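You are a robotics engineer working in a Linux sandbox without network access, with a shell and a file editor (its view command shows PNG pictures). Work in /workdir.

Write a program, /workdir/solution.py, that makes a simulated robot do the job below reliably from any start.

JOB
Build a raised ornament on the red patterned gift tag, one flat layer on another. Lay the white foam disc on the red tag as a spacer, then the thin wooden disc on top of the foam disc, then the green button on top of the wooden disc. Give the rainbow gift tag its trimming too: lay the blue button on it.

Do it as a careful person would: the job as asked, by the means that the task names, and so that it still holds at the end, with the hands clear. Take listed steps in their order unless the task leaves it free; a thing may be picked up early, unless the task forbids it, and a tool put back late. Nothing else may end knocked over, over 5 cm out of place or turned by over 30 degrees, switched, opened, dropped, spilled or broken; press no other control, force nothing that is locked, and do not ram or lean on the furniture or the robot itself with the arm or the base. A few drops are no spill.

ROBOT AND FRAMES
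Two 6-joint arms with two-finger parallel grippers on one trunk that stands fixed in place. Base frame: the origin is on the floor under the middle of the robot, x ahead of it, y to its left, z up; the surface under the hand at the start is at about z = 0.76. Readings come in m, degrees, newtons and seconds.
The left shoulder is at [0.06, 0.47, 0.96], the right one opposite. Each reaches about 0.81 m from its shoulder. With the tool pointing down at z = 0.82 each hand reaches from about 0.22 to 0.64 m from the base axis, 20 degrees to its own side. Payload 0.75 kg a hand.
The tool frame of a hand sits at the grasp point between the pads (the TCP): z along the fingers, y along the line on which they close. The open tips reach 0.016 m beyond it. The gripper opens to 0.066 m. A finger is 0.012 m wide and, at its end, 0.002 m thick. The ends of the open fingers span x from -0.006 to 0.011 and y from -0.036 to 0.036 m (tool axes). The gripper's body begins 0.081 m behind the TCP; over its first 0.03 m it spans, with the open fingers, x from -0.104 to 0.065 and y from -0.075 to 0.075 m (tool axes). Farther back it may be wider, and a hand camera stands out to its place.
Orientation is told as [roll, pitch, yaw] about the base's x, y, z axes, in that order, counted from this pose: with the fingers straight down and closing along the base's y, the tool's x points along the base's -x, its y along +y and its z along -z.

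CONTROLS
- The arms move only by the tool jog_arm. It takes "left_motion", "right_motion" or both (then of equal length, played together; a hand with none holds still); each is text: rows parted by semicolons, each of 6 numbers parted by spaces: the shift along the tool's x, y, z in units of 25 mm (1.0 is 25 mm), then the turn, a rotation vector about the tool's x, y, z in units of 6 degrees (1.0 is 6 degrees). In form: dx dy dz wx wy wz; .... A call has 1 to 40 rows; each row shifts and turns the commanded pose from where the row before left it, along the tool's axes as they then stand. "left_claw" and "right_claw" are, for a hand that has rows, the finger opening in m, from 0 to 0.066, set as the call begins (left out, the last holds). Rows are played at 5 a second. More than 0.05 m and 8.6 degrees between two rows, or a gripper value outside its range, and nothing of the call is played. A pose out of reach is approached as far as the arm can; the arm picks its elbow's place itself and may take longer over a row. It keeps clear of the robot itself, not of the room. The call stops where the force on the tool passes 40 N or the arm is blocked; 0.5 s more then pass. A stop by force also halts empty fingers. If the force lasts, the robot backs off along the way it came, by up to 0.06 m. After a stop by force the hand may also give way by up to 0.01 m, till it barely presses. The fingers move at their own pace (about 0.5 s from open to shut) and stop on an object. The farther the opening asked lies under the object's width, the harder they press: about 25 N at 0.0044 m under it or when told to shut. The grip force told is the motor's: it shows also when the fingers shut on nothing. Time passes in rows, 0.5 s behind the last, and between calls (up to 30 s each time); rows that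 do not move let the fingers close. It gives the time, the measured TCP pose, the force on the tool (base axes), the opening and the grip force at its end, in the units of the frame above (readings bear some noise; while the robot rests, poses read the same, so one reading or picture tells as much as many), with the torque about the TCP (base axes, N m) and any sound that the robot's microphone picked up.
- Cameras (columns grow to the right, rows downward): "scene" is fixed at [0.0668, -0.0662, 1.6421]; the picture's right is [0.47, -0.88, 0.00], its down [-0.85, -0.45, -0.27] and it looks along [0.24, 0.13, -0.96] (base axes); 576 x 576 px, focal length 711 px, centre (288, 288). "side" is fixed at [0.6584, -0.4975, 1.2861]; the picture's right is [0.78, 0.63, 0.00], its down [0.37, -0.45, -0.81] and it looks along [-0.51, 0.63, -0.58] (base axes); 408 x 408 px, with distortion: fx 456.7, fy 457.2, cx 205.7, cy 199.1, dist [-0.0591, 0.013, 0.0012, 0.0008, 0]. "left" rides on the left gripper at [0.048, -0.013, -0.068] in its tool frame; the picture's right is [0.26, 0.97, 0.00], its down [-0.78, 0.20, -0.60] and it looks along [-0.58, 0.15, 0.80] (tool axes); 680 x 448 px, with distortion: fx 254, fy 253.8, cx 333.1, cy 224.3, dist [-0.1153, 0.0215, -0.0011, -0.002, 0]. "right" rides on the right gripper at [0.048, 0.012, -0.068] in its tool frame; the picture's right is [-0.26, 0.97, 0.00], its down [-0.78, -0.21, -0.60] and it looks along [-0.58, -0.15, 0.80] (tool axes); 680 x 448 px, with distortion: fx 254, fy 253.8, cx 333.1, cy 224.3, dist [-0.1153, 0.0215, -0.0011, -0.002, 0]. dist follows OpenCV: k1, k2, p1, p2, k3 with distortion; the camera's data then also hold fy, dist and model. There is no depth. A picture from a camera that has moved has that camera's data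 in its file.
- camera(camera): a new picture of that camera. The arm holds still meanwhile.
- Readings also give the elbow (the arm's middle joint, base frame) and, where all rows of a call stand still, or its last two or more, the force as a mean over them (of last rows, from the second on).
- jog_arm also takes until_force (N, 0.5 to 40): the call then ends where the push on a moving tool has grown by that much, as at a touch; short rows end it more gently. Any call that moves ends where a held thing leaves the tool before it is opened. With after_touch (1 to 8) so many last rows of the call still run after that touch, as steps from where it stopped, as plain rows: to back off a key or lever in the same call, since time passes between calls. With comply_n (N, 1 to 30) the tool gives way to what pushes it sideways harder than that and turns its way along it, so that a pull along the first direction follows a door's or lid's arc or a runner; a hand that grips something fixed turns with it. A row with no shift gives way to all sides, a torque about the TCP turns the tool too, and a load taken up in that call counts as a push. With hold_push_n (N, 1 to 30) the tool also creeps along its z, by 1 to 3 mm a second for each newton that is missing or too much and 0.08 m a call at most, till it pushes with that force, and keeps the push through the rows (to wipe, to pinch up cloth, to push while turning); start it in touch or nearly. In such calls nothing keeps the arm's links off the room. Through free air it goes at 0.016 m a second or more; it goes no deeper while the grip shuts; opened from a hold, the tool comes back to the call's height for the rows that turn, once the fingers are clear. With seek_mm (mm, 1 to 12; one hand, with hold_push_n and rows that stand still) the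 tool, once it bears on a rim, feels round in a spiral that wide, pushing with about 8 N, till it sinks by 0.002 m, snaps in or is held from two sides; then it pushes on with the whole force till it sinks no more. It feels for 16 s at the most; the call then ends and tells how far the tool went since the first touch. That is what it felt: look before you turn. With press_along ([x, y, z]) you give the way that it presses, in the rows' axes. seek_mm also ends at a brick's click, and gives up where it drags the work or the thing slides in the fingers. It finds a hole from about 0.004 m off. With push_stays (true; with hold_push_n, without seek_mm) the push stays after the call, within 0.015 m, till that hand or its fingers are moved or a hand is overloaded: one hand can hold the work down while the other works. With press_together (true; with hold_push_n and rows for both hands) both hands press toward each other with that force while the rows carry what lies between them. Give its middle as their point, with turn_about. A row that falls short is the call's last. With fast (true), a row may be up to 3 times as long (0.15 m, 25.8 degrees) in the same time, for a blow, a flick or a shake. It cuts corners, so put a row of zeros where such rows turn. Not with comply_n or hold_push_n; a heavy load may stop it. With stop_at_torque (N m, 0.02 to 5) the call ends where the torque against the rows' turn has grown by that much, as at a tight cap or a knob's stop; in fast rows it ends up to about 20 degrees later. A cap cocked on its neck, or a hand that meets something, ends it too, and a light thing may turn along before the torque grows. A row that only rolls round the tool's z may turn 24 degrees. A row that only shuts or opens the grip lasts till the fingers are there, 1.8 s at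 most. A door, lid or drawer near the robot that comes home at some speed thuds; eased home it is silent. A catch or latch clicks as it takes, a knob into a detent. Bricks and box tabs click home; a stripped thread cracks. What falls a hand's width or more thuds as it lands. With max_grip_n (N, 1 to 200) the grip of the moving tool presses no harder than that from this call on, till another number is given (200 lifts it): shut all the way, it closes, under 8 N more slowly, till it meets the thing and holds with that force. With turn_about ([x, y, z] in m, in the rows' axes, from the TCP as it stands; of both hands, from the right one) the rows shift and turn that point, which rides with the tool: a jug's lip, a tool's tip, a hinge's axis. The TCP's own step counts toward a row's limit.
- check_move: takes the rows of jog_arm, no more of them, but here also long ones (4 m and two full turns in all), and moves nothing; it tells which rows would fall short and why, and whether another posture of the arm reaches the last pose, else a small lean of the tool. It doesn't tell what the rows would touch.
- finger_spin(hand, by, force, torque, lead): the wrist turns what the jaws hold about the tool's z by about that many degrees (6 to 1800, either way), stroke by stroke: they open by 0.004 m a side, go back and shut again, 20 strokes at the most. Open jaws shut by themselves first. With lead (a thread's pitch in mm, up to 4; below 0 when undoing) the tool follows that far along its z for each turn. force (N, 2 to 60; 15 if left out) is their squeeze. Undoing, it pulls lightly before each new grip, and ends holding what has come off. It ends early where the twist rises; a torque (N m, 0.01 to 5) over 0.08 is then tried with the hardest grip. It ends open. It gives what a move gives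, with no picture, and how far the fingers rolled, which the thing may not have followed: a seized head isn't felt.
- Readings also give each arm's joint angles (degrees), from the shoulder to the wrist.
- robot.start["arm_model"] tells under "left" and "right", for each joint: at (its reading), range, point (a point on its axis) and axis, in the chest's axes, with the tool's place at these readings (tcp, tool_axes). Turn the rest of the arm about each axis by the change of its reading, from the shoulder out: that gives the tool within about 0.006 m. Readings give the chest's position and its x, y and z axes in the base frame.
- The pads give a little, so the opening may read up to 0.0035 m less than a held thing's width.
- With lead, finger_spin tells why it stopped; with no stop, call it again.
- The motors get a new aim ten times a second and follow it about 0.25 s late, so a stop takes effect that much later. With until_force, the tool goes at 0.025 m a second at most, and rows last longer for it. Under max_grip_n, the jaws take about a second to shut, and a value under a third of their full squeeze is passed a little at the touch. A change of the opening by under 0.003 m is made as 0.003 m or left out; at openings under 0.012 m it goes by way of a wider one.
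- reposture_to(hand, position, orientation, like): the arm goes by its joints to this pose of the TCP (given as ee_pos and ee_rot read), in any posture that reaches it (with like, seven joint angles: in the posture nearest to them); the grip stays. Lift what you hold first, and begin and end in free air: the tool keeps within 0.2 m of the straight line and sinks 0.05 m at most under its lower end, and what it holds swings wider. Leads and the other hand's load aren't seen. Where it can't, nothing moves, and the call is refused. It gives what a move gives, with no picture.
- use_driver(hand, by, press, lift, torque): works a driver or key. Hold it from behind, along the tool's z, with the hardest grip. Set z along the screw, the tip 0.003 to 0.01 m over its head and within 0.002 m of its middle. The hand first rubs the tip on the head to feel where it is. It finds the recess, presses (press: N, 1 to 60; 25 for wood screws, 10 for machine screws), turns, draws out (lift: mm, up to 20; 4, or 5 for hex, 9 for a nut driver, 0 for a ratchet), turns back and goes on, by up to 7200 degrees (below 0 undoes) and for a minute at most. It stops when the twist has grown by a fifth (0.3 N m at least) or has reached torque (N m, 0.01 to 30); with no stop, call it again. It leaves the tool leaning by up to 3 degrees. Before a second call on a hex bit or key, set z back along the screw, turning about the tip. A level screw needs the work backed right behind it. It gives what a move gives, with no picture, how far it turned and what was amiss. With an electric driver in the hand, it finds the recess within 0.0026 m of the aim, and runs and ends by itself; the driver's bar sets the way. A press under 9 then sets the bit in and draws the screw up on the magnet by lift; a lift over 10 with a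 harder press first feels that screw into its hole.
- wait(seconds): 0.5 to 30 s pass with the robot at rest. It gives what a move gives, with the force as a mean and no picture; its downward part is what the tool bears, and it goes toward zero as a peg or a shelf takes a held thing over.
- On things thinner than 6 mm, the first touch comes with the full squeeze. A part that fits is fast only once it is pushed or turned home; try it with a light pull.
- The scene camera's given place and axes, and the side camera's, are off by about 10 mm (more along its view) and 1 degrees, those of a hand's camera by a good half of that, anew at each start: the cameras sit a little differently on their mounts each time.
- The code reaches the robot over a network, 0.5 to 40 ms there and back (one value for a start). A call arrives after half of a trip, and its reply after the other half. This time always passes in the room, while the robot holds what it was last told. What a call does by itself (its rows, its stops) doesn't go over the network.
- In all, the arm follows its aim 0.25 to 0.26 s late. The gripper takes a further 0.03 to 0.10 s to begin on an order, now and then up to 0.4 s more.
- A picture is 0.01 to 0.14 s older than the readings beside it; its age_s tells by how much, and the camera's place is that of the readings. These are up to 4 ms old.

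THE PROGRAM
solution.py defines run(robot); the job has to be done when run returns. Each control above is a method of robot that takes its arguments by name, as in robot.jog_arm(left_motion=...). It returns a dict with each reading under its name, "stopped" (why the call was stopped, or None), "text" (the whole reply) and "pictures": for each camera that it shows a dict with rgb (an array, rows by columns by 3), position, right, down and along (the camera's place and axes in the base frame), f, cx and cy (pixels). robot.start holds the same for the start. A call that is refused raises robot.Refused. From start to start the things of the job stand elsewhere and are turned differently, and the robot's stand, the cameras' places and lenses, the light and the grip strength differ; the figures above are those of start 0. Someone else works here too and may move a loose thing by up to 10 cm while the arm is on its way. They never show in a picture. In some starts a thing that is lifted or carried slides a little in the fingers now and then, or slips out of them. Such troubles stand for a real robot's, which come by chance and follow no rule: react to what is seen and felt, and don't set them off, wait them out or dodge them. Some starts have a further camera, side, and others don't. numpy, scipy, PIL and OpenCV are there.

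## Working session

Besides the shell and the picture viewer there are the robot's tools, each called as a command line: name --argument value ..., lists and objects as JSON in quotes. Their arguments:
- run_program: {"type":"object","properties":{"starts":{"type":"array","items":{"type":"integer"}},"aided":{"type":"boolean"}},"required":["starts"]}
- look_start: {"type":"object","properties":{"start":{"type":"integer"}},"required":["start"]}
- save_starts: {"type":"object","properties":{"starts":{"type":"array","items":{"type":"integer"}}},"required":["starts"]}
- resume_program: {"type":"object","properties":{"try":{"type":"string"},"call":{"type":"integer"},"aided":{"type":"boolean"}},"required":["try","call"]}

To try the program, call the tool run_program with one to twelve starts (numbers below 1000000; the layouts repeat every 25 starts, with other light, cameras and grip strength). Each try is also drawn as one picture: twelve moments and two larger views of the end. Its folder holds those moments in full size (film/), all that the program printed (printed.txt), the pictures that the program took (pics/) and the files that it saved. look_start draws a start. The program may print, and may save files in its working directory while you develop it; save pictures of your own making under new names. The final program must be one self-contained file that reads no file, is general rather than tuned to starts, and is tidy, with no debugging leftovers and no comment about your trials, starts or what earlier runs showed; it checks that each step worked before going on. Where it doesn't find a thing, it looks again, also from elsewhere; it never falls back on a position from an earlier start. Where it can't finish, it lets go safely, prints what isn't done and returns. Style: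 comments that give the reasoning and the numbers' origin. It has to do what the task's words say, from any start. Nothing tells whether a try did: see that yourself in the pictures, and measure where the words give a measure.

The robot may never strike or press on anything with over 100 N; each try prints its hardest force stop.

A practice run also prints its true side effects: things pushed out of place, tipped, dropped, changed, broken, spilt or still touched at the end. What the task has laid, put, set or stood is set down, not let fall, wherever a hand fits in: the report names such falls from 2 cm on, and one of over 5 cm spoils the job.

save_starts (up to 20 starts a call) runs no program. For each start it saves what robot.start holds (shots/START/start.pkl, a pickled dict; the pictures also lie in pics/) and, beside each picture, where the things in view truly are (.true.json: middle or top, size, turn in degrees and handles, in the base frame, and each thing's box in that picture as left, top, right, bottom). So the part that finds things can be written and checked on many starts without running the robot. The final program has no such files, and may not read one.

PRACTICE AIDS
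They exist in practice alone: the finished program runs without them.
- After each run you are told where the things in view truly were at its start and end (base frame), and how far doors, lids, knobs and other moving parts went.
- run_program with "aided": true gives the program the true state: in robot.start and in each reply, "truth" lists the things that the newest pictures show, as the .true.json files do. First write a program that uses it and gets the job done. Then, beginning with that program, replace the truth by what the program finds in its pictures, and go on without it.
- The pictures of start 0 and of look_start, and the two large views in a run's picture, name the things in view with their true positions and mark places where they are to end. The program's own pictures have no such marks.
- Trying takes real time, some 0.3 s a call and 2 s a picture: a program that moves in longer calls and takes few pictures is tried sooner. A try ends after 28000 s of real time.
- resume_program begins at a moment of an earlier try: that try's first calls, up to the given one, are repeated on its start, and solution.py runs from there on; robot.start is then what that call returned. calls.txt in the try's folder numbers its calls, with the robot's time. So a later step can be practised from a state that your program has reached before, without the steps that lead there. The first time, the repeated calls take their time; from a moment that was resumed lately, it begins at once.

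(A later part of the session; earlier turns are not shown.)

```bash
cd /workdir; mkdir -p dev; cat > dev/list.py <<'E'
import pickle,json,glob,os,numpy as np
names=["spare dauber foam","wooden disc","green button","blue button","red gift tag","rainbow gift tag"]
for s in range(40):
    st=pickle.load(open(f'shots/{s}/start.pkl','rb'))
    T={}
    for f in glob.glob(f'shots/{s}/pics/*.true.json'):
        for t in json.load(open(f))['things']:
            T.setdefault(t['name'],t)
    print(s,list(st['pictures']),st['left_ee_pos'],st['right_ee_pos'],st['chest position'], st['pictures']['scene']['position'], st['pictures']['scene']['f'],st['pictures']['scene']['rgb'].shape, st['pictures']['left']['f'],st['pictures']['left']['rgb'].shape)
    print('    ',' | '.join(f"{n[:5]} {T[n]['centre']} {T[n]['size']}" if n in T else f'{n} NONE' for n in names))
E
python dev/list.py
```

```text
0 ['scene', 'right', 'left', 'side'] [0.3696, 0.1948, 0.9936] [0.3914, -0.1468, 0.9777] [-0.0001, -0.0001, 0.96] [ 0.0668 -0.0662  1.6421] 711.4 (576, 576, 3) 254.0 (448, 680, 3)
     spare [0.439, 0.065, 0.763] [0.03, 0.03, 0.007] | woode [0.374, 0.045, 0.762] [0.025, 0.025, 0.004] | green [0.443, -0.172, 0.761] [0.016, 0.016, 0.003] | blue  [0.458, 0.105, 0.761] [0.016, 0.016, 0.003] | red g [0.298, -0.08, 0.76] [0.072, 0.128, 0.0] | rainb [0.324, 0.184, 0.761] [0.079, 0.11, 0.003]
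1 ['scene', 'right', 'left', 'side'] [0.3333, 0.1207, 1.0262] [0.3844, -0.1643, 0.9708] [0.0001, 0.0001, 0.9601] [ 0.0977 -0.1256  1.5883] 600.7 (576, 576, 3) 254.0 (448, 680, 3)
     spare [0.347, -0.129, 0.763] [0.03, 0.03, 0.007] | woode [0.454, 0.029, 0.762] [0.025, 0.025, 0.004] | green [0.374, -0.167, 0.761] [0.016, 0.016, 0.003] | blue  [0.408, 0.135, 0.761] [0.016, 0.016, 0.003] | red g [0.388, -0.039, 0.76] [0.072, 0.128, 0.0] | rainb [0.307, 0.16, 0.761] [0.079, 0.11, 0.003]
2 ['scene', 'right', 'left', 'side'] [0.4158, 0.2227, 0.9821] [0.3858, -0.1598, 0.939] [-0.0001, 0.0001, 0.9601] [ 0.4689 -0.0861  1.616 ] 646.4 (576, 576, 3) 254.0 (448, 680, 3)
     spare [0.415, -0.086, 0.763] [0.03, 0.03, 0.007] | woode [0.504, 0.07, 0.762] [0.025, 0.025, 0.004] | green [0.466, -0.135, 0.761] [0.016, 0.016, 0.003] | blue  [0.488, 0.133, 0.761] [0.016, 0.016, 0.003] | red g [0.383, 0.026, 0.76] [0.072, 0.128, 0.0] | rainb [0.333, 0.198, 0.761] [0.079, 0.11, 0.003]
3 ['scene', 'right', 'left', 'side'] [0.3947, 0.1366, 0.953] [0.3773, -0.18, 1.0026] [-0.0001, 0.0001, 0.9601] [ 0.4987 -0.0729  1.6238] 738.4 (576, 576, 3) 254.0 (448, 680, 3)
     spare [0.449, -0.176, 0.763] [0.03, 0.03, 0.007] | woode [0.43, -0.091, 0.762] [0.025, 0.025, 0.004] | green [0.38, -0.211, 0.761] [0.016, 0.016, 0.003] | blue  [0.503, 0.142, 0.761] [0.016, 0.016, 0.003] | red g [0.345, -0.067, 0.76] [0.072, 0.128, 0.0] | rainb [0.344, 0.088, 0.761] [0.079, 0.11, 0.003]
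4 ['scene', 'right', 'left', 'side'] [0.3362, 0.1101, 0.9994] [0.36, -0.2131, 1.0023] [-0.0001, -0.0001, 0.96] [ 0.4592 -0.1125  1.6191] 625.7 (576, 576, 3) 254.0 (448, 680, 3)
     spare [0.489, -0.035, 0.763] [0.03, 0.03, 0.007] | woode [0.398, -0.088, 0.762] [0.025, 0.025, 0.004] | green [0.511, -0.166, 0.761] [0.016, 0.016, 0.003] | blue  [0.422, 0.072, 0.761] [0.016, 0.016, 0.003] | red g [0.392, -0.167, 0.76] [0.072, 0.128, 0.0] | rainb [0.344, 0.072, 0.761] [0.079, 0.11, 0.003]
5 ['scene', 'right', 'left', 'side'] [0.4253, 0.2049, 0.9438] [0.3244, -0.1409, 1.0428] [-0.0001, -0.0, 0.9598] [0.192  0.1667 1.622 ] 690.5 (576, 576, 3) 254.0 (448, 680, 3)
     spare [0.449, -0.116, 0.763] [0.03, 0.03, 0.007] | woode [0.437, 0.051, 0.762] [0.025, 0.025, 0.004] | green [0.342, -0.212, 0.761] [0.016, 0.016, 0.003] | blue  [0.42, 0.201, 0.761] [0.016, 0.016, 0.003] | red g [0.356, -0.099, 0.76] [0.072, 0.128, 0.0] | rainb [0.31, 0.173, 0.761] [0.079, 0.11, 0.003]
6 ['scene', 'right', 'left', 'side'] [0.3445, 0.0826, 0.9903] [0.3454, -0.2359, 1.0039] [0.0, -0.0, 0.9601] [ 0.1071 -0.0267  1.5991] 669.9 (576, 576, 3) 254.0 (448, 680, 3)
     spare [0.402, -0.031, 0.763] [0.03, 0.03, 0.007] | woode [0.391, -0.164, 0.762] [0.025, 0.025, 0.004] | green [0.372, -0.202, 0.761] [0.016, 0.016, 0.003] | blue  [0.41, 0.03, 0.761] [0.016, 0.016, 0.003] | red g [0.293, -0.106, 0.76] [0.072, 0.128, 0.0] | rainb [0.261, 0.038, 0.761] [0.079, 0.11, 0.003]
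7 ['scene', 'right', 'left', 'side'] [0.3517, 0.0388, 0.9671] [0.3817, -0.2507, 0.9872] [-0.0, -0.0001, 0.96] [ 0.0853 -0.1386  1.5941] 703.8 (576, 576, 3) 254.0 (448, 680, 3)
     spare [0.336, -0.043, 0.763] [0.03, 0.03, 0.007] | woode [0.406, -0.073, 0.762] [0.025, 0.025, 0.004] | green [0.447, -0.198, 0.761] [0.016, 0.016, 0.003] | blue  [0.422, -0.041, 0.761] [0.016, 0.016, 0.003] | red g [0.364, -0.166, 0.76] [0.072, 0.128, 0.0] | rainb [0.366, 0.045, 0.761] [0.079, 0.11, 0.003]
8 ['scene', 'right', 'left', 'side'] [0.3235, 0.1446, 1.0162] [0.3899, -0.1507, 0.9469] [-0.0, 0.0, 0.9598] [ 0.3362 -0.0286  1.6407] 627.1 (576, 576, 3) 254.0 (448, 680, 3)
     spare [0.449, -0.046, 0.763] [0.03, 0.03, 0.007] | woode [0.455, -0.002, 0.762] [0.025, 0.025, 0.004] | green [0.467, -0.132, 0.761] [0.016, 0.016, 0.003] | blue  [0.451, 0.172, 0.761] [0.016, 0.016, 0.003] | red g [0.341, -0.019, 0.76] [0.072, 0.128, 0.0] | rainb [0.314, 0.12, 0.761] [0.079, 0.11, 0.003]
9 ['scene', 'right', 'left', 'side'] [0.3691, 0.1965, 0.9931] [0.3309, -0.125, 0.9939] [-0.0, -0.0002, 0.96] [0.1345 0.1511 1.6197] 658.1 (576, 576, 3) 254.0 (448, 680, 3)
     spare [0.404, -0.002, 0.763] [0.03, 0.03, 0.007] | woode [0.462, 0.026, 0.762] [0.025, 0.025, 0.004] | green [0.429, -0.122, 0.761] [0.016, 0.016, 0.003] | blue  [0.429, 0.182, 0.761] [0.016, 0.016, 0.003] | red g [0.28, -0.07, 0.76] [0.072, 0.128, 0.0] | rainb [0.286, 0.106, 0.761] [0.079, 0.11, 0.003]
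10 ['scene', 'right', 'left', 'side'] [0.3337, 0.1177, 1.0035] [0.3677, -0.1982, 1.0189] [-0.0, 0.0001, 0.96] [0.0964 0.1134 1.6002] 749.5 (576, 576, 3) 254.0 (448, 680, 3)
     spare [0.428, -0.001, 0.763] [0.03, 0.03, 0.007] | woode [0.459, -0.1, 0.762] [0.025, 0.025, 0.004] | green [0.407, -0.181, 0.761] [0.016, 0.016, 0.003] | blue  [0.397, 0.2, 0.761] [0.016, 0.016, 0.003] | red g [0.326, -0.063, 0.76] [0.072, 0.128, 0.0] | rainb [0.398, 0.12, 0.761] [0.079, 0.11, 0.003]
11 ['scene', 'right', 'left', 'side'] [0.3399, 0.1, 1.0241] [0.3453, -0.2359, 1.005] [0.0002, -0.0001, 0.96] [-0.0205 -0.0039  1.5839] 612.9 (576, 576, 3) 254.0 (448, 680, 3)
     spare [0.46, -0.063, 0.763] [0.03, 0.03, 0.007] | woode [0.39, 0.0, 0.762] [0.025, 0.025, 0.004] | green [0.397, -0.219, 0.761] [0.016, 0.016, 0.003] | blue  [0.434, 0.031, 0.761] [0.016, 0.016, 0.003] | red g [0.292, -0.079, 0.76] [0.072, 0.128, 0.0] | rainb [0.252, 0.03, 0.761] [0.079, 0.11, 0.003]
12 ['scene', 'right', 'left', 'side'] [0.3244, 0.1431, 1.0418] [0.3792, -0.1774, 0.979] [-0.0, -0.0001, 0.96] [ 0.0068 -0.1384  1.5809] 701.7 (576, 576, 3) 254.0 (448, 680, 3)
     spare [0.448, -0.114, 0.763] [0.03, 0.03, 0.007] | woode [0.455, -0.01, 0.762] [0.025, 0.025, 0.004] | green [0.35, -0.147, 0.761] [0.016, 0.016, 0.003] | blue  [0.35, 0.041, 0.761] [0.016, 0.016, 0.003] | red g [0.255, 0.001, 0.76] [0.072, 0.128, 0.0] | rainb [0.435, 0.11, 0.761] [0.079, 0.11, 0.003]
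13 ['scene', 'right', 'left', 'side'] [0.3928, 0.1444, 0.9613] [0.3325, -0.1201, 0.9964] [-0.0001, 0.0001, 0.96] [0.7944 0.1298 1.5355] 728.1 (576, 576, 3) 254.0 (448, 680, 3)
     spare [0.511, -0.174, 0.763] [0.03, 0.03, 0.007] | woode [0.455, 0.077, 0.762] [0.025, 0.025, 0.004] | green [0.551, -0.209, 0.761] [0.016, 0.016, 0.003] | blue  [0.424, 0.067, 0.761] [0.016, 0.016, 0.003] | red g [0.418, -0.031, 0.76] [0.072, 0.128, 0.0] | rainb [0.485, 0.171, 0.761] [0.079, 0.11, 0.003]
14 ['scene', 'right', 'left', 'side'] [0.3228, 0.1449, 1.0012] [0.38, -0.1742, 0.9448] [0.0, -0.0001, 0.9599] [ 0.4293 -0.0328  1.6036] 791.3 (576, 576, 3) 254.0 (448, 680, 3)
     spare [0.428, -0.082, 0.763] [0.03, 0.03, 0.007] | woode [0.47, -0.004, 0.762] [0.025, 0.025, 0.004] | green [0.408, -0.166, 0.761] [0.016, 0.016, 0.003] | blue  [0.477, 0.08, 0.761] [0.016, 0.016, 0.003] | red g [0.376, -0.007, 0.76] [0.072, 0.128, 0.0] | rainb [0.404, 0.162, 0.761] [0.079, 0.11, 0.003]
15 ['scene', 'right', 'left', 'side'] [0.336, 0.1115, 1.0393] [0.3253, -0.1402, 1.0129] [-0.0, -0.0001, 0.9602] [0.55   0.0468 1.5396] 698.8 (576, 576, 3) 254.0 (448, 680, 3)
     spare [0.339, -0.08, 0.763] [0.03, 0.03, 0.007] | woode [0.465, 0.054, 0.762] [0.025, 0.025, 0.004] | green [0.368, -0.121, 0.761] [0.016, 0.016, 0.003] | blue  [0.391, 0.155, 0.761] [0.016, 0.016, 0.003] | red g [0.38, -0.02, 0.76] [0.072, 0.128, 0.0] | rainb [0.364, 0.083, 0.761] [0.079, 0.11, 0.003]
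16 ['scene', 'right', 'left', 'side'] [0.3674, 0.2005, 1.0086] [0.388, -0.1554, 0.9768] [-0.0001, 0.0001, 0.96] [ 0.1635 -0.0869  1.629 ] 713.0 (576, 576, 3) 254.0 (448, 680, 3)
     spare [0.393, -0.097, 0.763] [0.03, 0.03, 0.007] | woode [0.46, 0.055, 0.762] [0.025, 0.025, 0.004] | green [0.331, -0.094, 0.761] [0.016, 0.016, 0.003] | blue  [0.423, 0.209, 0.761] [0.016, 0.016, 0.003] | red g [0.25, 0.02, 0.76] [0.072, 0.128, 0.0] | rainb [0.358, 0.123, 0.761] [0.079, 0.11, 0.003]
17 ['scene', 'right', 'left', 'side'] [0.3415, 0.0903, 1.0012] [0.3729, -0.1888, 0.9721] [0.0, -0.0, 0.9602] [0.298  0.04   1.6105] 619.1 (576, 576, 3) 254.0 (448, 680, 3)
     spare [0.443, -0.056, 0.763] [0.03, 0.03, 0.007] | woode [0.433, -0.17, 0.762] [0.025, 0.025, 0.004] | green [0.381, -0.207, 0.761] [0.016, 0.016, 0.003] | blue  [0.443, 0.098, 0.761] [0.016, 0.016, 0.003] | red g [0.333, -0.112, 0.76] [0.072, 0.128, 0.0] | rainb [0.328, 0.072, 0.761] [0.079, 0.11, 0.003]
18 ['scene', 'right', 'left', 'side'] [0.3358, 0.1113, 1.0302] [0.3701, -0.1949, 1.0239] [-0.0, 0.0002, 0.9599] [ 0.2814 -0.1242  1.6165] 715.6 (576, 576, 3) 254.0 (448, 680, 3)
     spare [0.464, -0.089, 0.763] [0.03, 0.03, 0.007] | woode [0.371, -0.036, 0.762] [0.025, 0.025, 0.004] | green [0.404, -0.046, 0.761] [0.016, 0.016, 0.003] | blue  [0.404, 0.031, 0.761] [0.016, 0.016, 0.003] | red g [0.335, -0.14, 0.76] [0.072, 0.128, 0.0] | rainb [0.363, 0.135, 0.761] [0.079, 0.11, 0.003]
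19 ['scene', 'right', 'left', 'side'] [0.3248, 0.141, 0.9965] [0.3741, -0.1868, 1.018] [-0.0, 0.0001, 0.9599] [ 0.4759 -0.0027  1.6257] 703.5 (576, 576, 3) 254.0 (448, 680, 3)
     spare [0.442, -0.15, 0.763] [0.03, 0.03, 0.007] | woode [0.441, -0.077, 0.762] [0.025, 0.025, 0.004] | green [0.497, 0.044, 0.761] [0.016, 0.016, 0.003] | blue  [0.444, 0.056, 0.761] [0.016, 0.016, 0.003] | red g [0.318, 0.008, 0.76] [0.072, 0.128, 0.0] | rainb [0.457, 0.197, 0.761] [0.079, 0.11, 0.003]
20 ['scene', 'right', 'left', 'side'] [0.4433, 0.2946, 0.9689] [0.3972, -0.1283, 0.9474] [0.0, -0.0001, 0.9599] [0.1866 0.1245 1.649 ] 574.1 (576, 576, 3) 254.0 (448, 680, 3)
     spare [0.463, 0.048, 0.763] [0.03, 0.03, 0.007] | woode [0.465, 0.158, 0.762] [0.025, 0.025, 0.004] | green [0.435, -0.108, 0.761] [0.016, 0.016, 0.003] | blue  [0.389, 0.166, 0.761] [0.016, 0.016, 0.003] | red g [0.337, -0.095, 0.76] [0.072, 0.128, 0.0] | rainb [0.295, 0.124, 0.761] [0.079, 0.11, 0.003]
21 ['scene', 'right', 'left', 'side'] [0.3621, 0.2089, 1.0058] [0.4012, -0.1167, 0.9432] [-0.0001, 0.0, 0.9601] [0.5265 0.0443 1.6194] 752.6 (576, 576, 3) 254.0 (448, 680, 3)
     spare [0.426, -0.068, 0.763] [0.03, 0.03, 0.007] | woode [0.429, 0.101, 0.762] [0.025, 0.025, 0.004] | green [0.463, -0.134, 0.761] [0.016, 0.016, 0.003] | blue  [0.393, 0.243, 0.761] [0.016, 0.016, 0.003] | red g [0.298, 0.036, 0.76] [0.072, 0.128, 0.0] | rainb [0.394, 0.178, 0.761] [0.079, 0.11, 0.003]
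22 ['scene', 'right', 'left', 'side'] [0.3854, 0.1619, 0.9705] [0.2796, -0.0735, 1.0356] [0.0, 0.0, 0.9599] [ 0.4761 -0.0678  1.6223] 668.3 (576, 576, 3) 254.0 (448, 680, 3)
     spare [0.447, -0.126, 0.763] [0.03, 0.03, 0.007] | woode [0.503, 0.049, 0.762] [0.025, 0.025, 0.004] | green [0.5, -0.073, 0.761] [0.016, 0.016, 0.003] | blue  [0.497, 0.195, 0.761] [0.016, 0.016, 0.003] | red g [0.416, -0.043, 0.76] [0.072, 0.128, 0.0] | rainb [0.312, 0.126, 0.761] [0.079, 0.11, 0.003]
23 ['scene', 'right', 'left', 'side'] [0.3401, 0.0988, 1.0192] [0.3305, -0.1278, 1.0327] [0.0001, 0.0001, 0.9599] [0.4074 0.0175 1.689 ] 661.2 (576, 576, 3) 254.0 (448, 680, 3)
     spare [0.501, -0.118, 0.763] [0.03, 0.03, 0.007] | woode [0.417, -0.033, 0.762] [0.025, 0.025, 0.004] | green [0.482, -0.214, 0.761] [0.016, 0.016, 0.003] | blue  [0.396, 0.116, 0.761] [0.016, 0.016, 0.003] | red g [0.369, -0.123, 0.76] [0.072, 0.128, 0.0] | rainb [0.45, 0.235, 0.761] [0.079, 0.11, 0.003]
24 ['scene', 'right', 'left', 'side'] [0.3191, 0.1537, 1.0459] [0.3928, -0.1436, 0.9753] [-0.0, 0.0, 0.9599] [0.4729 0.1757 1.6143] 685.6 (576, 576, 3) 254.0 (448, 680, 3)
     spare [0.451, -0.097, 0.763] [0.03, 0.03, 0.007] | woode [0.423, -0.037, 0.762] [0.025, 0.025, 0.004] | green [0.39, -0.071, 0.761] [0.016, 0.016, 0.003] | blue  [0.459, 0.192, 0.761] [0.016, 0.016, 0.003] | red g [0.314, -0.071, 0.76] [0.072, 0.128, 0.0] | rainb [0.346, 0.198, 0.761] [0.079, 0.11, 0.003]
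25 ['scene', 'right', 'left', 'side'] [0.3873, 0.1567, 0.9447] [0.3387, -0.1019, 0.9874] [-0.0, -0.0, 0.9599] [ 0.3072 -0.0279  1.6694] 684.1 (576, 576, 3) 254.0 (448, 680, 3)
     spare [0.439, 0.065, 0.763] [0.03, 0.03, 0.007] | woode [0.374, 0.045, 0.762] [0.025, 0.025, 0.004] | green [0.443, -0.172, 0.761] [0.016, 0.016, 0.003] | blue  [0.458, 0.105, 0.761] [0.016, 0.016, 0.003] | red g [0.298, -0.08, 0.76] [0.072, 0.128, 0.0] | rainb [0.324, 0.184, 0.761] [0.079, 0.11, 0.003]
26 ['scene', 'right', 'left', 'side'] [0.3355, 0.1138, 1.0256] [0.3365, -0.1092, 0.9838] [-0.0, 0.0001, 0.9599] [-0.0792 -0.0463  1.9145] 791.3 (576, 576, 3) 254.0 (448, 680, 3)
     spare [0.347, -0.129, 0.763] [0.03, 0.03, 0.007] | woode [0.454, 0.029, 0.762] [0.025, 0.025, 0.004] | green [0.374, -0.167, 0.761] [0.016, 0.016, 0.003] | blue  [0.408, 0.135, 0.761] [0.016, 0.016, 0.003] | red g [0.388, -0.039, 0.76] [0.072, 0.128, 0.0] | rainb [0.307, 0.16, 0.761] [0.079, 0.11, 0.003]
27 ['scene', 'right', 'left', 'side'] [0.3765, 0.2484, 1.0171] [0.3442, -0.0807, 1.0021] [-0.0001, 0.0, 0.9599] [0.3193 0.1519 1.6437] 641.4 (576, 576, 3) 254.0 (448, 680, 3)
     spare [0.415, -0.086, 0.763] [0.03, 0.03, 0.007] | woode [0.504, 0.07, 0.762] [0.025, 0.025, 0.004] | green [0.466, -0.135, 0.761] [0.016, 0.016, 0.003] | blue  [0.488, 0.133, 0.761] [0.016, 0.016, 0.003] | red g [0.383, 0.026, 0.76] [0.072, 0.128, 0.0] | rainb [0.333, 0.198, 0.761] [0.079, 0.11, 0.003]
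28 ['scene', 'right', 'left', 'side'] [0.3339, 0.1174, 0.9998] [0.3576, -0.2164, 0.9965] [-0.0002, 0.0001, 0.96] [ 0.5619 -0.09    1.6022] 723.5 (576, 576, 3) 254.0 (448, 680, 3)
     spare [0.449, -0.176, 0.763] [0.03, 0.03, 0.007] | woode [0.43, -0.091, 0.762] [0.025, 0.025, 0.004] | green [0.38, -0.211, 0.761] [0.016, 0.016, 0.003] | blue  [0.503, 0.142, 0.761] [0.016, 0.016, 0.003] | red g [0.345, -0.067, 0.76] [0.072, 0.128, 0.0] | rainb [0.344, 0.088, 0.761] [0.079, 0.11, 0.003]
29 ['scene', 'right', 'left', 'side'] [0.3379, 0.1048, 1.0147] [0.3702, -0.1946, 1.033] [-0.0001, 0.0001, 0.96] [0.0656 0.0601 1.5878] 606.7 (576, 576, 3) 254.0 (448, 680, 3)
     spare [0.489, -0.035, 0.763] [0.03, 0.03, 0.007] | woode [0.398, -0.088, 0.762] [0.025, 0.025, 0.004] | green [0.511, -0.166, 0.761] [0.016, 0.016, 0.003] | blue  [0.422, 0.072, 0.761] [0.016, 0.016, 0.003] | red g [0.392, -0.167, 0.76] [0.072, 0.128, 0.0] | rainb [0.344, 0.072, 0.761] [0.079, 0.11, 0.003]
30 ['scene', 'right', 'left', 'side'] [0.3744, 0.1864, 1.0106] [0.3921, -0.1446, 0.9747] [0.0, -0.0001, 0.9601] [0.1948 0.0506 1.6386] 619.8 (576, 576, 3) 254.0 (448, 680, 3)
     spare [0.449, -0.116, 0.763] [0.03, 0.03, 0.007] | woode [0.437, 0.051, 0.762] [0.025, 0.025, 0.004] | green [0.342, -0.212, 0.761] [0.016, 0.016, 0.003] | blue  [0.42, 0.201, 0.761] [0.016, 0.016, 0.003] | red g [0.356, -0.099, 0.76] [0.072, 0.128, 0.0] | rainb [0.31, 0.173, 0.761] [0.079, 0.11, 0.003]
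31 ['scene', 'right', 'left', 'side'] [0.3311, 0.126, 0.995] [0.3165, -0.1591, 1.0454] [0.0, 0.0001, 0.96] [ 0.0595 -0.1785  1.5944] 716.0 (576, 576, 3) 254.0 (448, 680, 3)
     spare [0.402, -0.031, 0.763] [0.03, 0.03, 0.007] | woode [0.391, -0.164, 0.762] [0.025, 0.025, 0.004] | green [0.372, -0.202, 0.761] [0.016, 0.016, 0.003] | blue  [0.41, 0.03, 0.761] [0.016, 0.016, 0.003] | red g [0.293, -0.106, 0.76] [0.072, 0.128, 0.0] | rainb [0.261, 0.038, 0.761] [0.079, 0.11, 0.003]
32 ['scene', 'right', 'left', 'side'] [0.3472, 0.0691, 1.0272] [0.4311, -0.3197, 1.0252] [-0.0001, -0.0002, 0.9601] [ 0.2418 -0.1939  1.6288] 699.7 (576, 576, 3) 254.0 (448, 680, 3)
     spare [0.336, -0.043, 0.763] [0.03, 0.03, 0.007] | woode [0.406, -0.073, 0.762] [0.025, 0.025, 0.004] | green [0.447, -0.198, 0.761] [0.016, 0.016, 0.003] | blue  [0.422, -0.041, 0.761] [0.016, 0.016, 0.003] | red g [0.364, -0.166, 0.76] [0.072, 0.128, 0.0] | rainb [0.366, 0.045, 0.761] [0.079, 0.11, 0.003]
33 ['scene', 'right', 'left', 'side'] [0.3283, 0.1326, 1.0302] [0.4006, -0.1183, 0.9415] [0.0, -0.0001, 0.96] [ 0.0493 -0.1533  1.5917] 760.4 (576, 576, 3) 254.0 (448, 680, 3)
     spare [0.449, -0.046, 0.763] [0.03, 0.03, 0.007] | woode [0.455, -0.002, 0.762] [0.025, 0.025, 0.004] | green [0.467, -0.132, 0.761] [0.016, 0.016, 0.003] | blue  [0.451, 0.172, 0.761] [0.016, 0.016, 0.003] | red g [0.341, -0.019, 0.76] [0.072, 0.128, 0.0] | rainb [0.314, 0.12, 0.761] [0.079, 0.11, 0.003]
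34 ['scene', 'right', 'left', 'side'] [0.4015, 0.2061, 0.9411] [0.3377, -0.1051, 1.0198] [-0.0001, -0.0, 0.96] [-0.0023 -0.0468  1.5896] 663.3 (576, 576, 3) 254.0 (448, 680, 3)
     spare [0.404, -0.002, 0.763] [0.03, 0.03, 0.007] | woode [0.462, 0.026, 0.762] [0.025, 0.025, 0.004] | green [0.429, -0.122, 0.761] [0.016, 0.016, 0.003] | blue  [0.429, 0.182, 0.761] [0.016, 0.016, 0.003] | red g [0.28, -0.07, 0.76] [0.072, 0.128, 0.0] | rainb [0.286, 0.106, 0.761] [0.079, 0.11, 0.003]
35 ['scene', 'right', 'left', 'side'] [0.3414, 0.0931, 0.9974] [0.4397, -0.2535, 0.9844] [0.0001, 0.0, 0.96] [0.0423 0.1496 1.5827] 778.4 (576, 576, 3) 254.0 (448, 680, 3)
     spare [0.428, -0.001, 0.763] [0.03, 0.03, 0.007] | woode [0.459, -0.1, 0.762] [0.025, 0.025, 0.004] | green [0.407, -0.181, 0.761] [0.016, 0.016, 0.003] | blue  [0.397, 0.2, 0.761] [0.016, 0.016, 0.003] | red g [0.326, -0.063, 0.76] [0.072, 0.128, 0.0] | rainb [0.398, 0.12, 0.761] [0.079, 0.11, 0.003]
36 ['scene', 'right', 'left', 'side'] [0.2816, 0.069, 1.0474] [0.3938, -0.239, 1.0061] [0.0001, 0.0001, 0.96] [ 0.0439 -0.2406  1.5972] 598.6 (576, 576, 3) 254.0 (448, 680, 3)
     spare [0.46, -0.063, 0.763] [0.03, 0.03, 0.007] | woode [0.39, 0.0, 0.762] [0.025, 0.025, 0.004] | green [0.397, -0.219, 0.761] [0.016, 0.016, 0.003] | blue  [0.434, 0.031, 0.761] [0.016, 0.016, 0.003] | red g [0.292, -0.079, 0.76] [0.072, 0.128, 0.0] | rainb [0.252, 0.03, 0.761] [0.079, 0.11, 0.003]
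37 ['scene', 'right', 'left', 'side'] [0.3252, 0.1411, 1.0333] [0.3861, -0.1606, 0.9381] [0.0003, -0.0, 0.9601] [0.3773 0.0707 1.6248] 714.5 (576, 576, 3) 254.0 (448, 680, 3)
     spare [0.448, -0.114, 0.763] [0.03, 0.03, 0.007] | woode [0.455, -0.01, 0.762] [0.025, 0.025, 0.004] | green [0.35, -0.147, 0.761] [0.016, 0.016, 0.003] | blue  [0.35, 0.041, 0.761] [0.016, 0.016, 0.003] | red g [0.255, 0.001, 0.76] [0.072, 0.128, 0.0] | rainb [0.434, 0.11, 0.761] [0.079, 0.11, 0.003]
38 ['scene', 'right', 'left', 'side'] [0.3915, 0.1482, 0.9606] [0.4223, -0.181, 0.9416] [0.0001, 0.0001, 0.9601] [ 0.511  -0.0741  1.6608] 731.9 (576, 576, 3) 254.0 (448, 680, 3)
     spare [0.511, -0.174, 0.763] [0.03, 0.03, 0.007] | woode [0.455, 0.077, 0.762] [0.025, 0.025, 0.004] | green [0.551, -0.209, 0.761] [0.016, 0.016, 0.003] | blue  [0.424, 0.067, 0.761] [0.016, 0.016, 0.003] | red g [0.418, -0.031, 0.76] [0.072, 0.128, 0.0] | rainb [0.485, 0.171, 0.761] [0.079, 0.11, 0.003]
39 ['scene', 'right', 'left', 'side'] [0.3773, 0.1801, 0.9457] [0.3294, -0.1299, 1.038] [0.0, -0.0001, 0.96] [0.0879 0.0093 1.5815] 791.3 (576, 576, 3) 254.0 (448, 680, 3)
     spare [0.428, -0.082, 0.763] [0.03, 0.03, 0.007] | woode [0.47, -0.004, 0.762] [0.025, 0.025, 0.004] | green [0.408, -0.166, 0.761] [0.016, 0.016, 0.003] | blue  [0.477, 0.08, 0.761] [0.016, 0.016, 0.003] | red g [0.376, -0.007, 0.76] [0.072, 0.128, 0.0] | rainb [0.404, 0.162, 0.761] [0.079, 0.11, 0.003]
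```

```bash
cd /workdir; cat > dev/mont.py <<'E'
import pickle,cv2,numpy as np,sys
def mont(ims,cols,size):
    ims=[cv2.resize(i,size,interpolation=cv2.INTER_AREA) for i in ims]
    while len(ims)%cols: ims.append(np.zeros_like(ims[0]))
    return np.vstack([np.hstack(ims[i:i+cols]) for i in range(0,len(ims),cols)])
if __name__=='__main__':
  for k in range(0,36,12):
    ims=[]
    for s in range(k,k+12):
        st=pickle.load(open(f'shots/{s}/start.pkl','rb'))
        im=st['pictures']['scene']['rgb'][:,:,::-1].copy()
        cv2.putText(im,str(s),(10,560),0,1,(0,255,255),2)
        ims.append(im)
    cv2.imwrite(f'dev/m{k}.png',mont(ims,4,(480,480)))
E
python dev/mont.py
```

```text
(no output)
```

View /workdir/dev/m0.png

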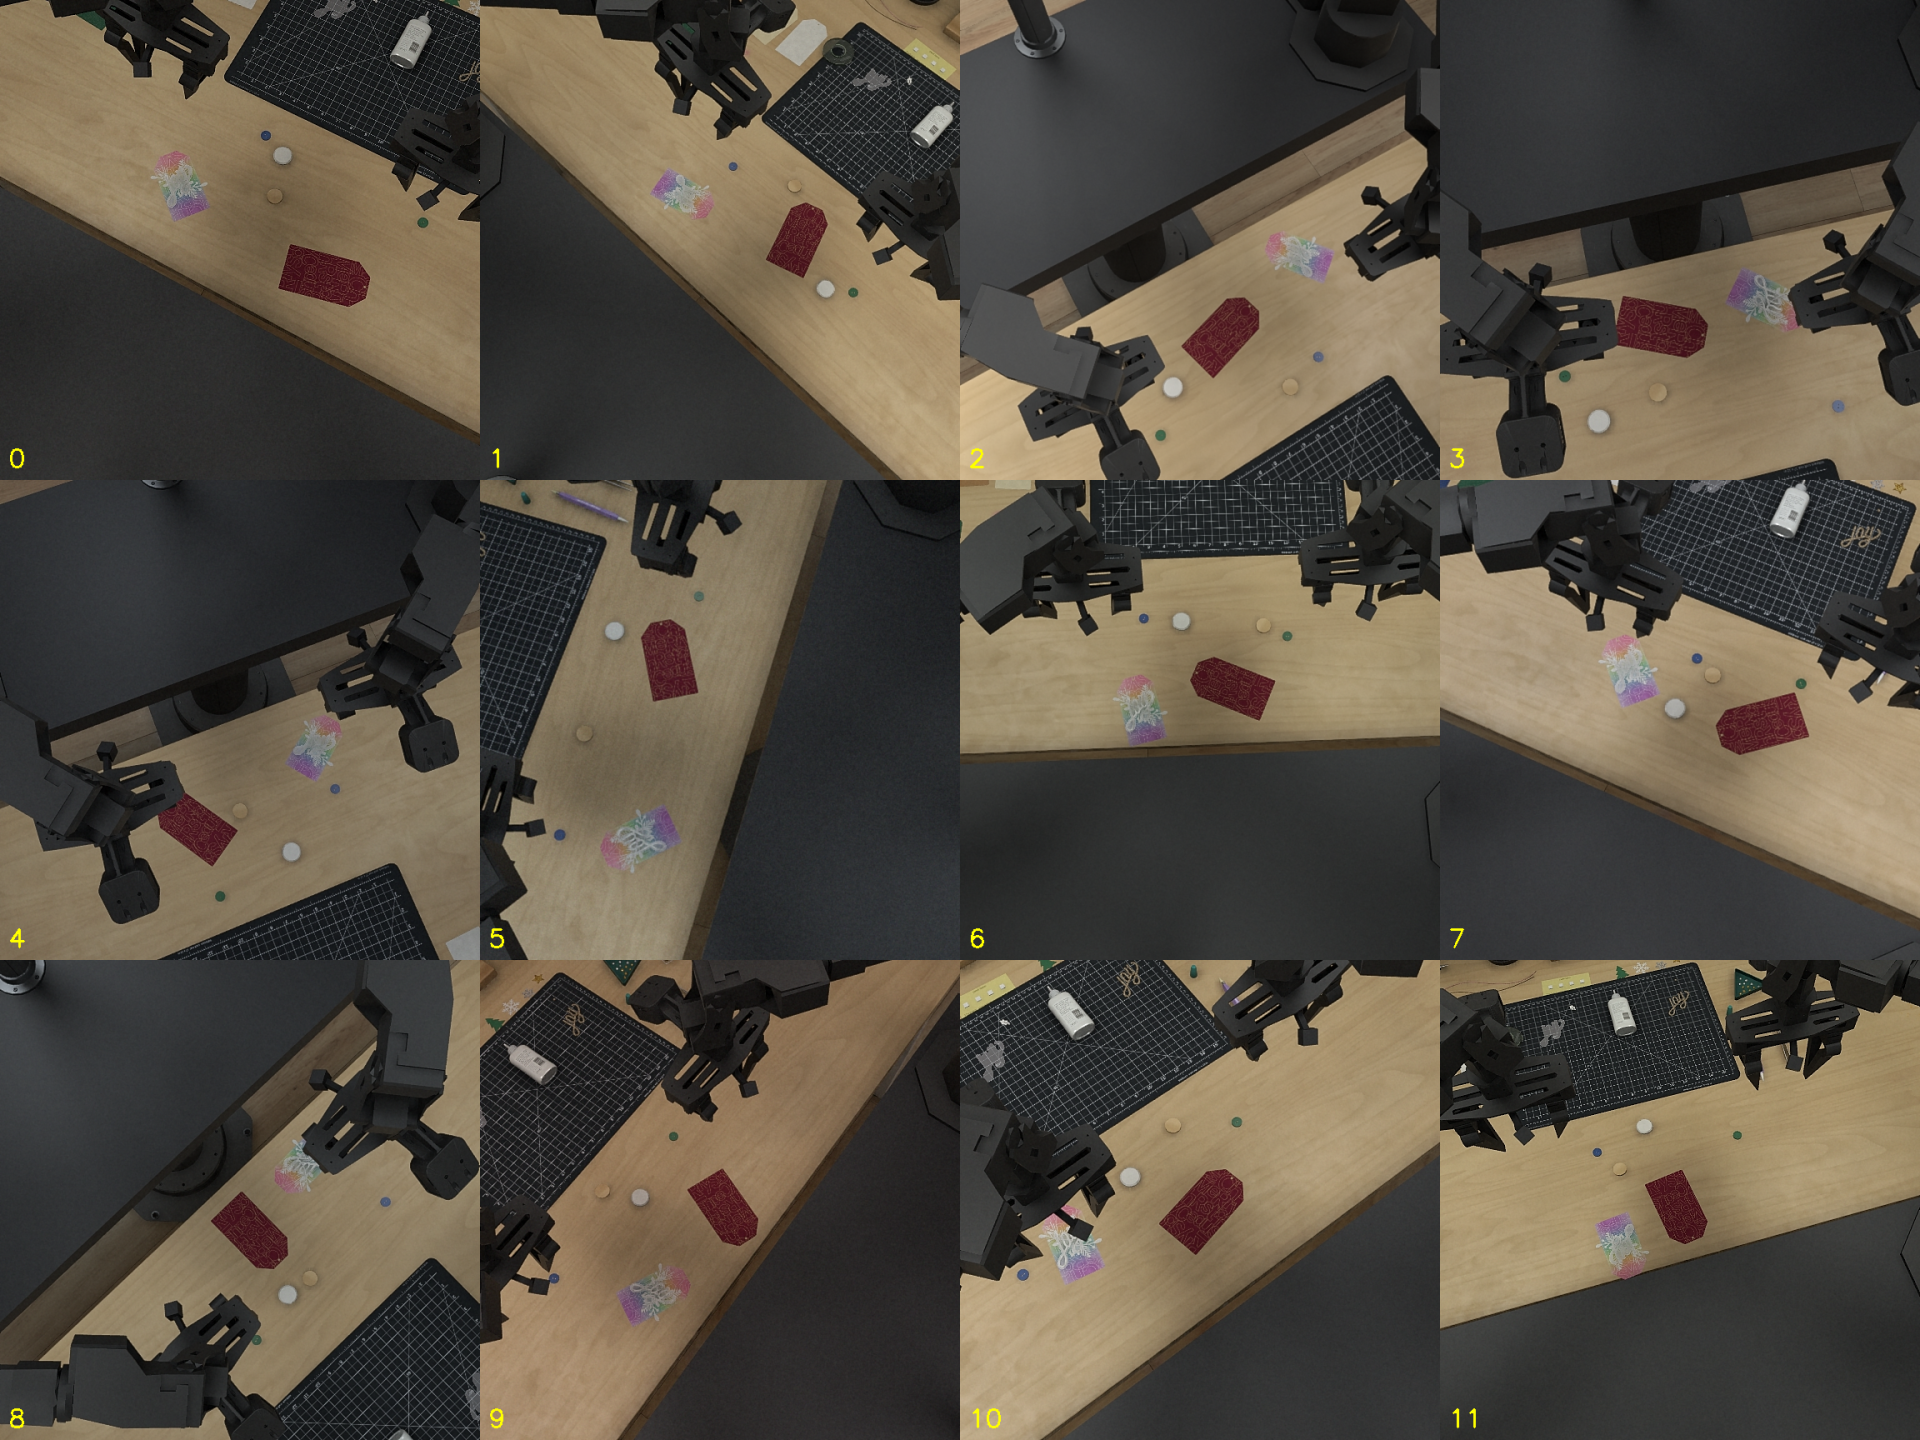

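View /workdir/dev/m12.png

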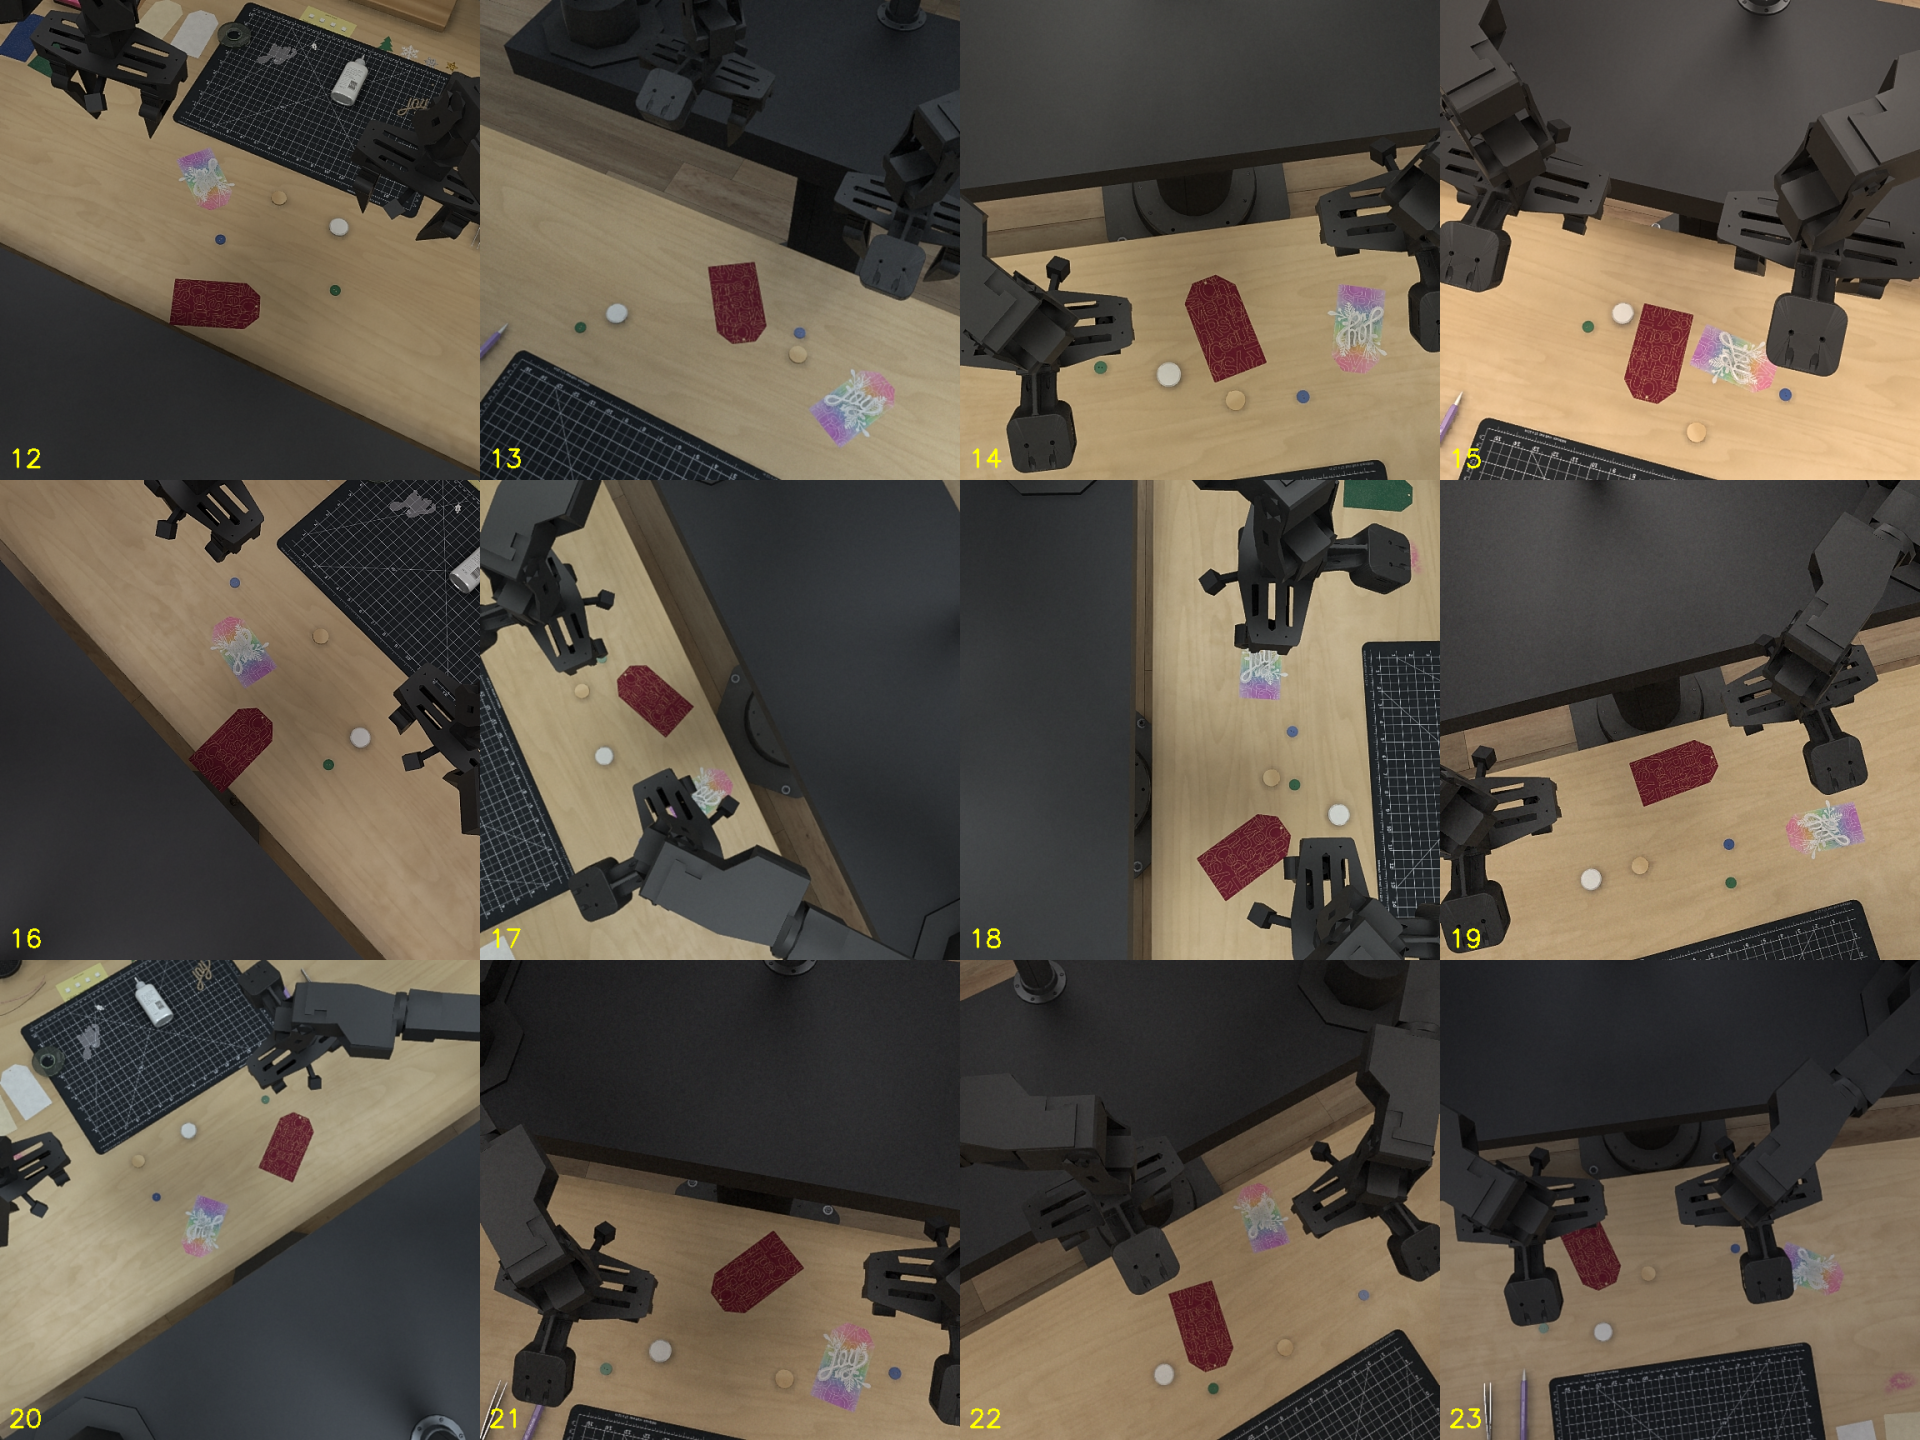

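```bash
cd /workdir; cat > dev/m2.py <<'E'
import pickle,cv2,numpy as np,sys
from mont import mont
ims=[]
for s in [0,1,2,3,4,5]:
    st=pickle.load(open(f'shots/{s}/start.pkl','rb'))
    for c in ['left','right']:
        im=st['pictures'][c]['rgb'][:,:,::-1].copy()
        cv2.putText(im,f'{s}{c}',(10,430),0,1,(0,255,255),2)
        ims.append(im)
        p=st['pictures'][c]; print(s,c,p['f'],p['fy'],p['cx'],p['cy'],p['dist'])
cv2.imwrite(f'dev/h0.png',mont(ims,3,(680,448)))
E
cd dev; cd ..; PYTHONPATH=dev python dev/m2.py
```

```text
Traceback (most recent call last):
  File "/workdir/dev/m2.py", line 1, in <module>
    import pickle,cv2,numpy as np,sys
ModuleNotFoundError: No module named 'cv2'
```

View /workdir/dev/h0.png

```text
The path /workdir/dev/h0.png does not exist. Please provide a valid path.
```

```bash
cd /workdir; echo $PYTHONPATH; python dev/m2.py
```

```text
0 left 254.0 253.8 333.1 224.3 [-0.1153  0.0215 -0.0011 -0.002   0.    ]
0 right 254.0 253.8 333.1 224.3 [-0.1153  0.0215 -0.0011 -0.002   0.    ]
1 left 254.0 253.8 333.1 224.3 [-0.1153  0.0215 -0.0011 -0.002   0.    ]
1 right 254.0 253.8 333.1 224.3 [-0.1153  0.0215 -0.0011 -0.002   0.    ]
2 left 254.0 253.8 333.1 224.3 [-0.1153  0.0215 -0.0011 -0.002   0.    ]
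2 right 254.0 253.8 333.1 224.3 [-0.1153  0.0215 -0.0011 -0.002   0.    ]
3 left 254.0 253.8 333.1 224.3 [-0.1153  0.0215 -0.0011 -0.002   0.    ]
3 right 254.0 253.8 333.1 224.3 [-0.1153  0.0215 -0.0011 -0.002   0.    ]
4 left 254.0 253.8 333.1 224.3 [-0.1153  0.0215 -0.0011 -0.002   0.    ]
4 right 254.0 253.8 333.1 224.3 [-0.1153  0.0215 -0.0011 -0.002   0.    ]
5 left 254.0 253.8 333.1 224.3 [-0.1153  0.0215 -0.0011 -0.002   0.    ]
5 right 254.0 253.8 333.1 224.3 [-0.1153  0.0215 -0.0011 -0.002   0.    ]
```

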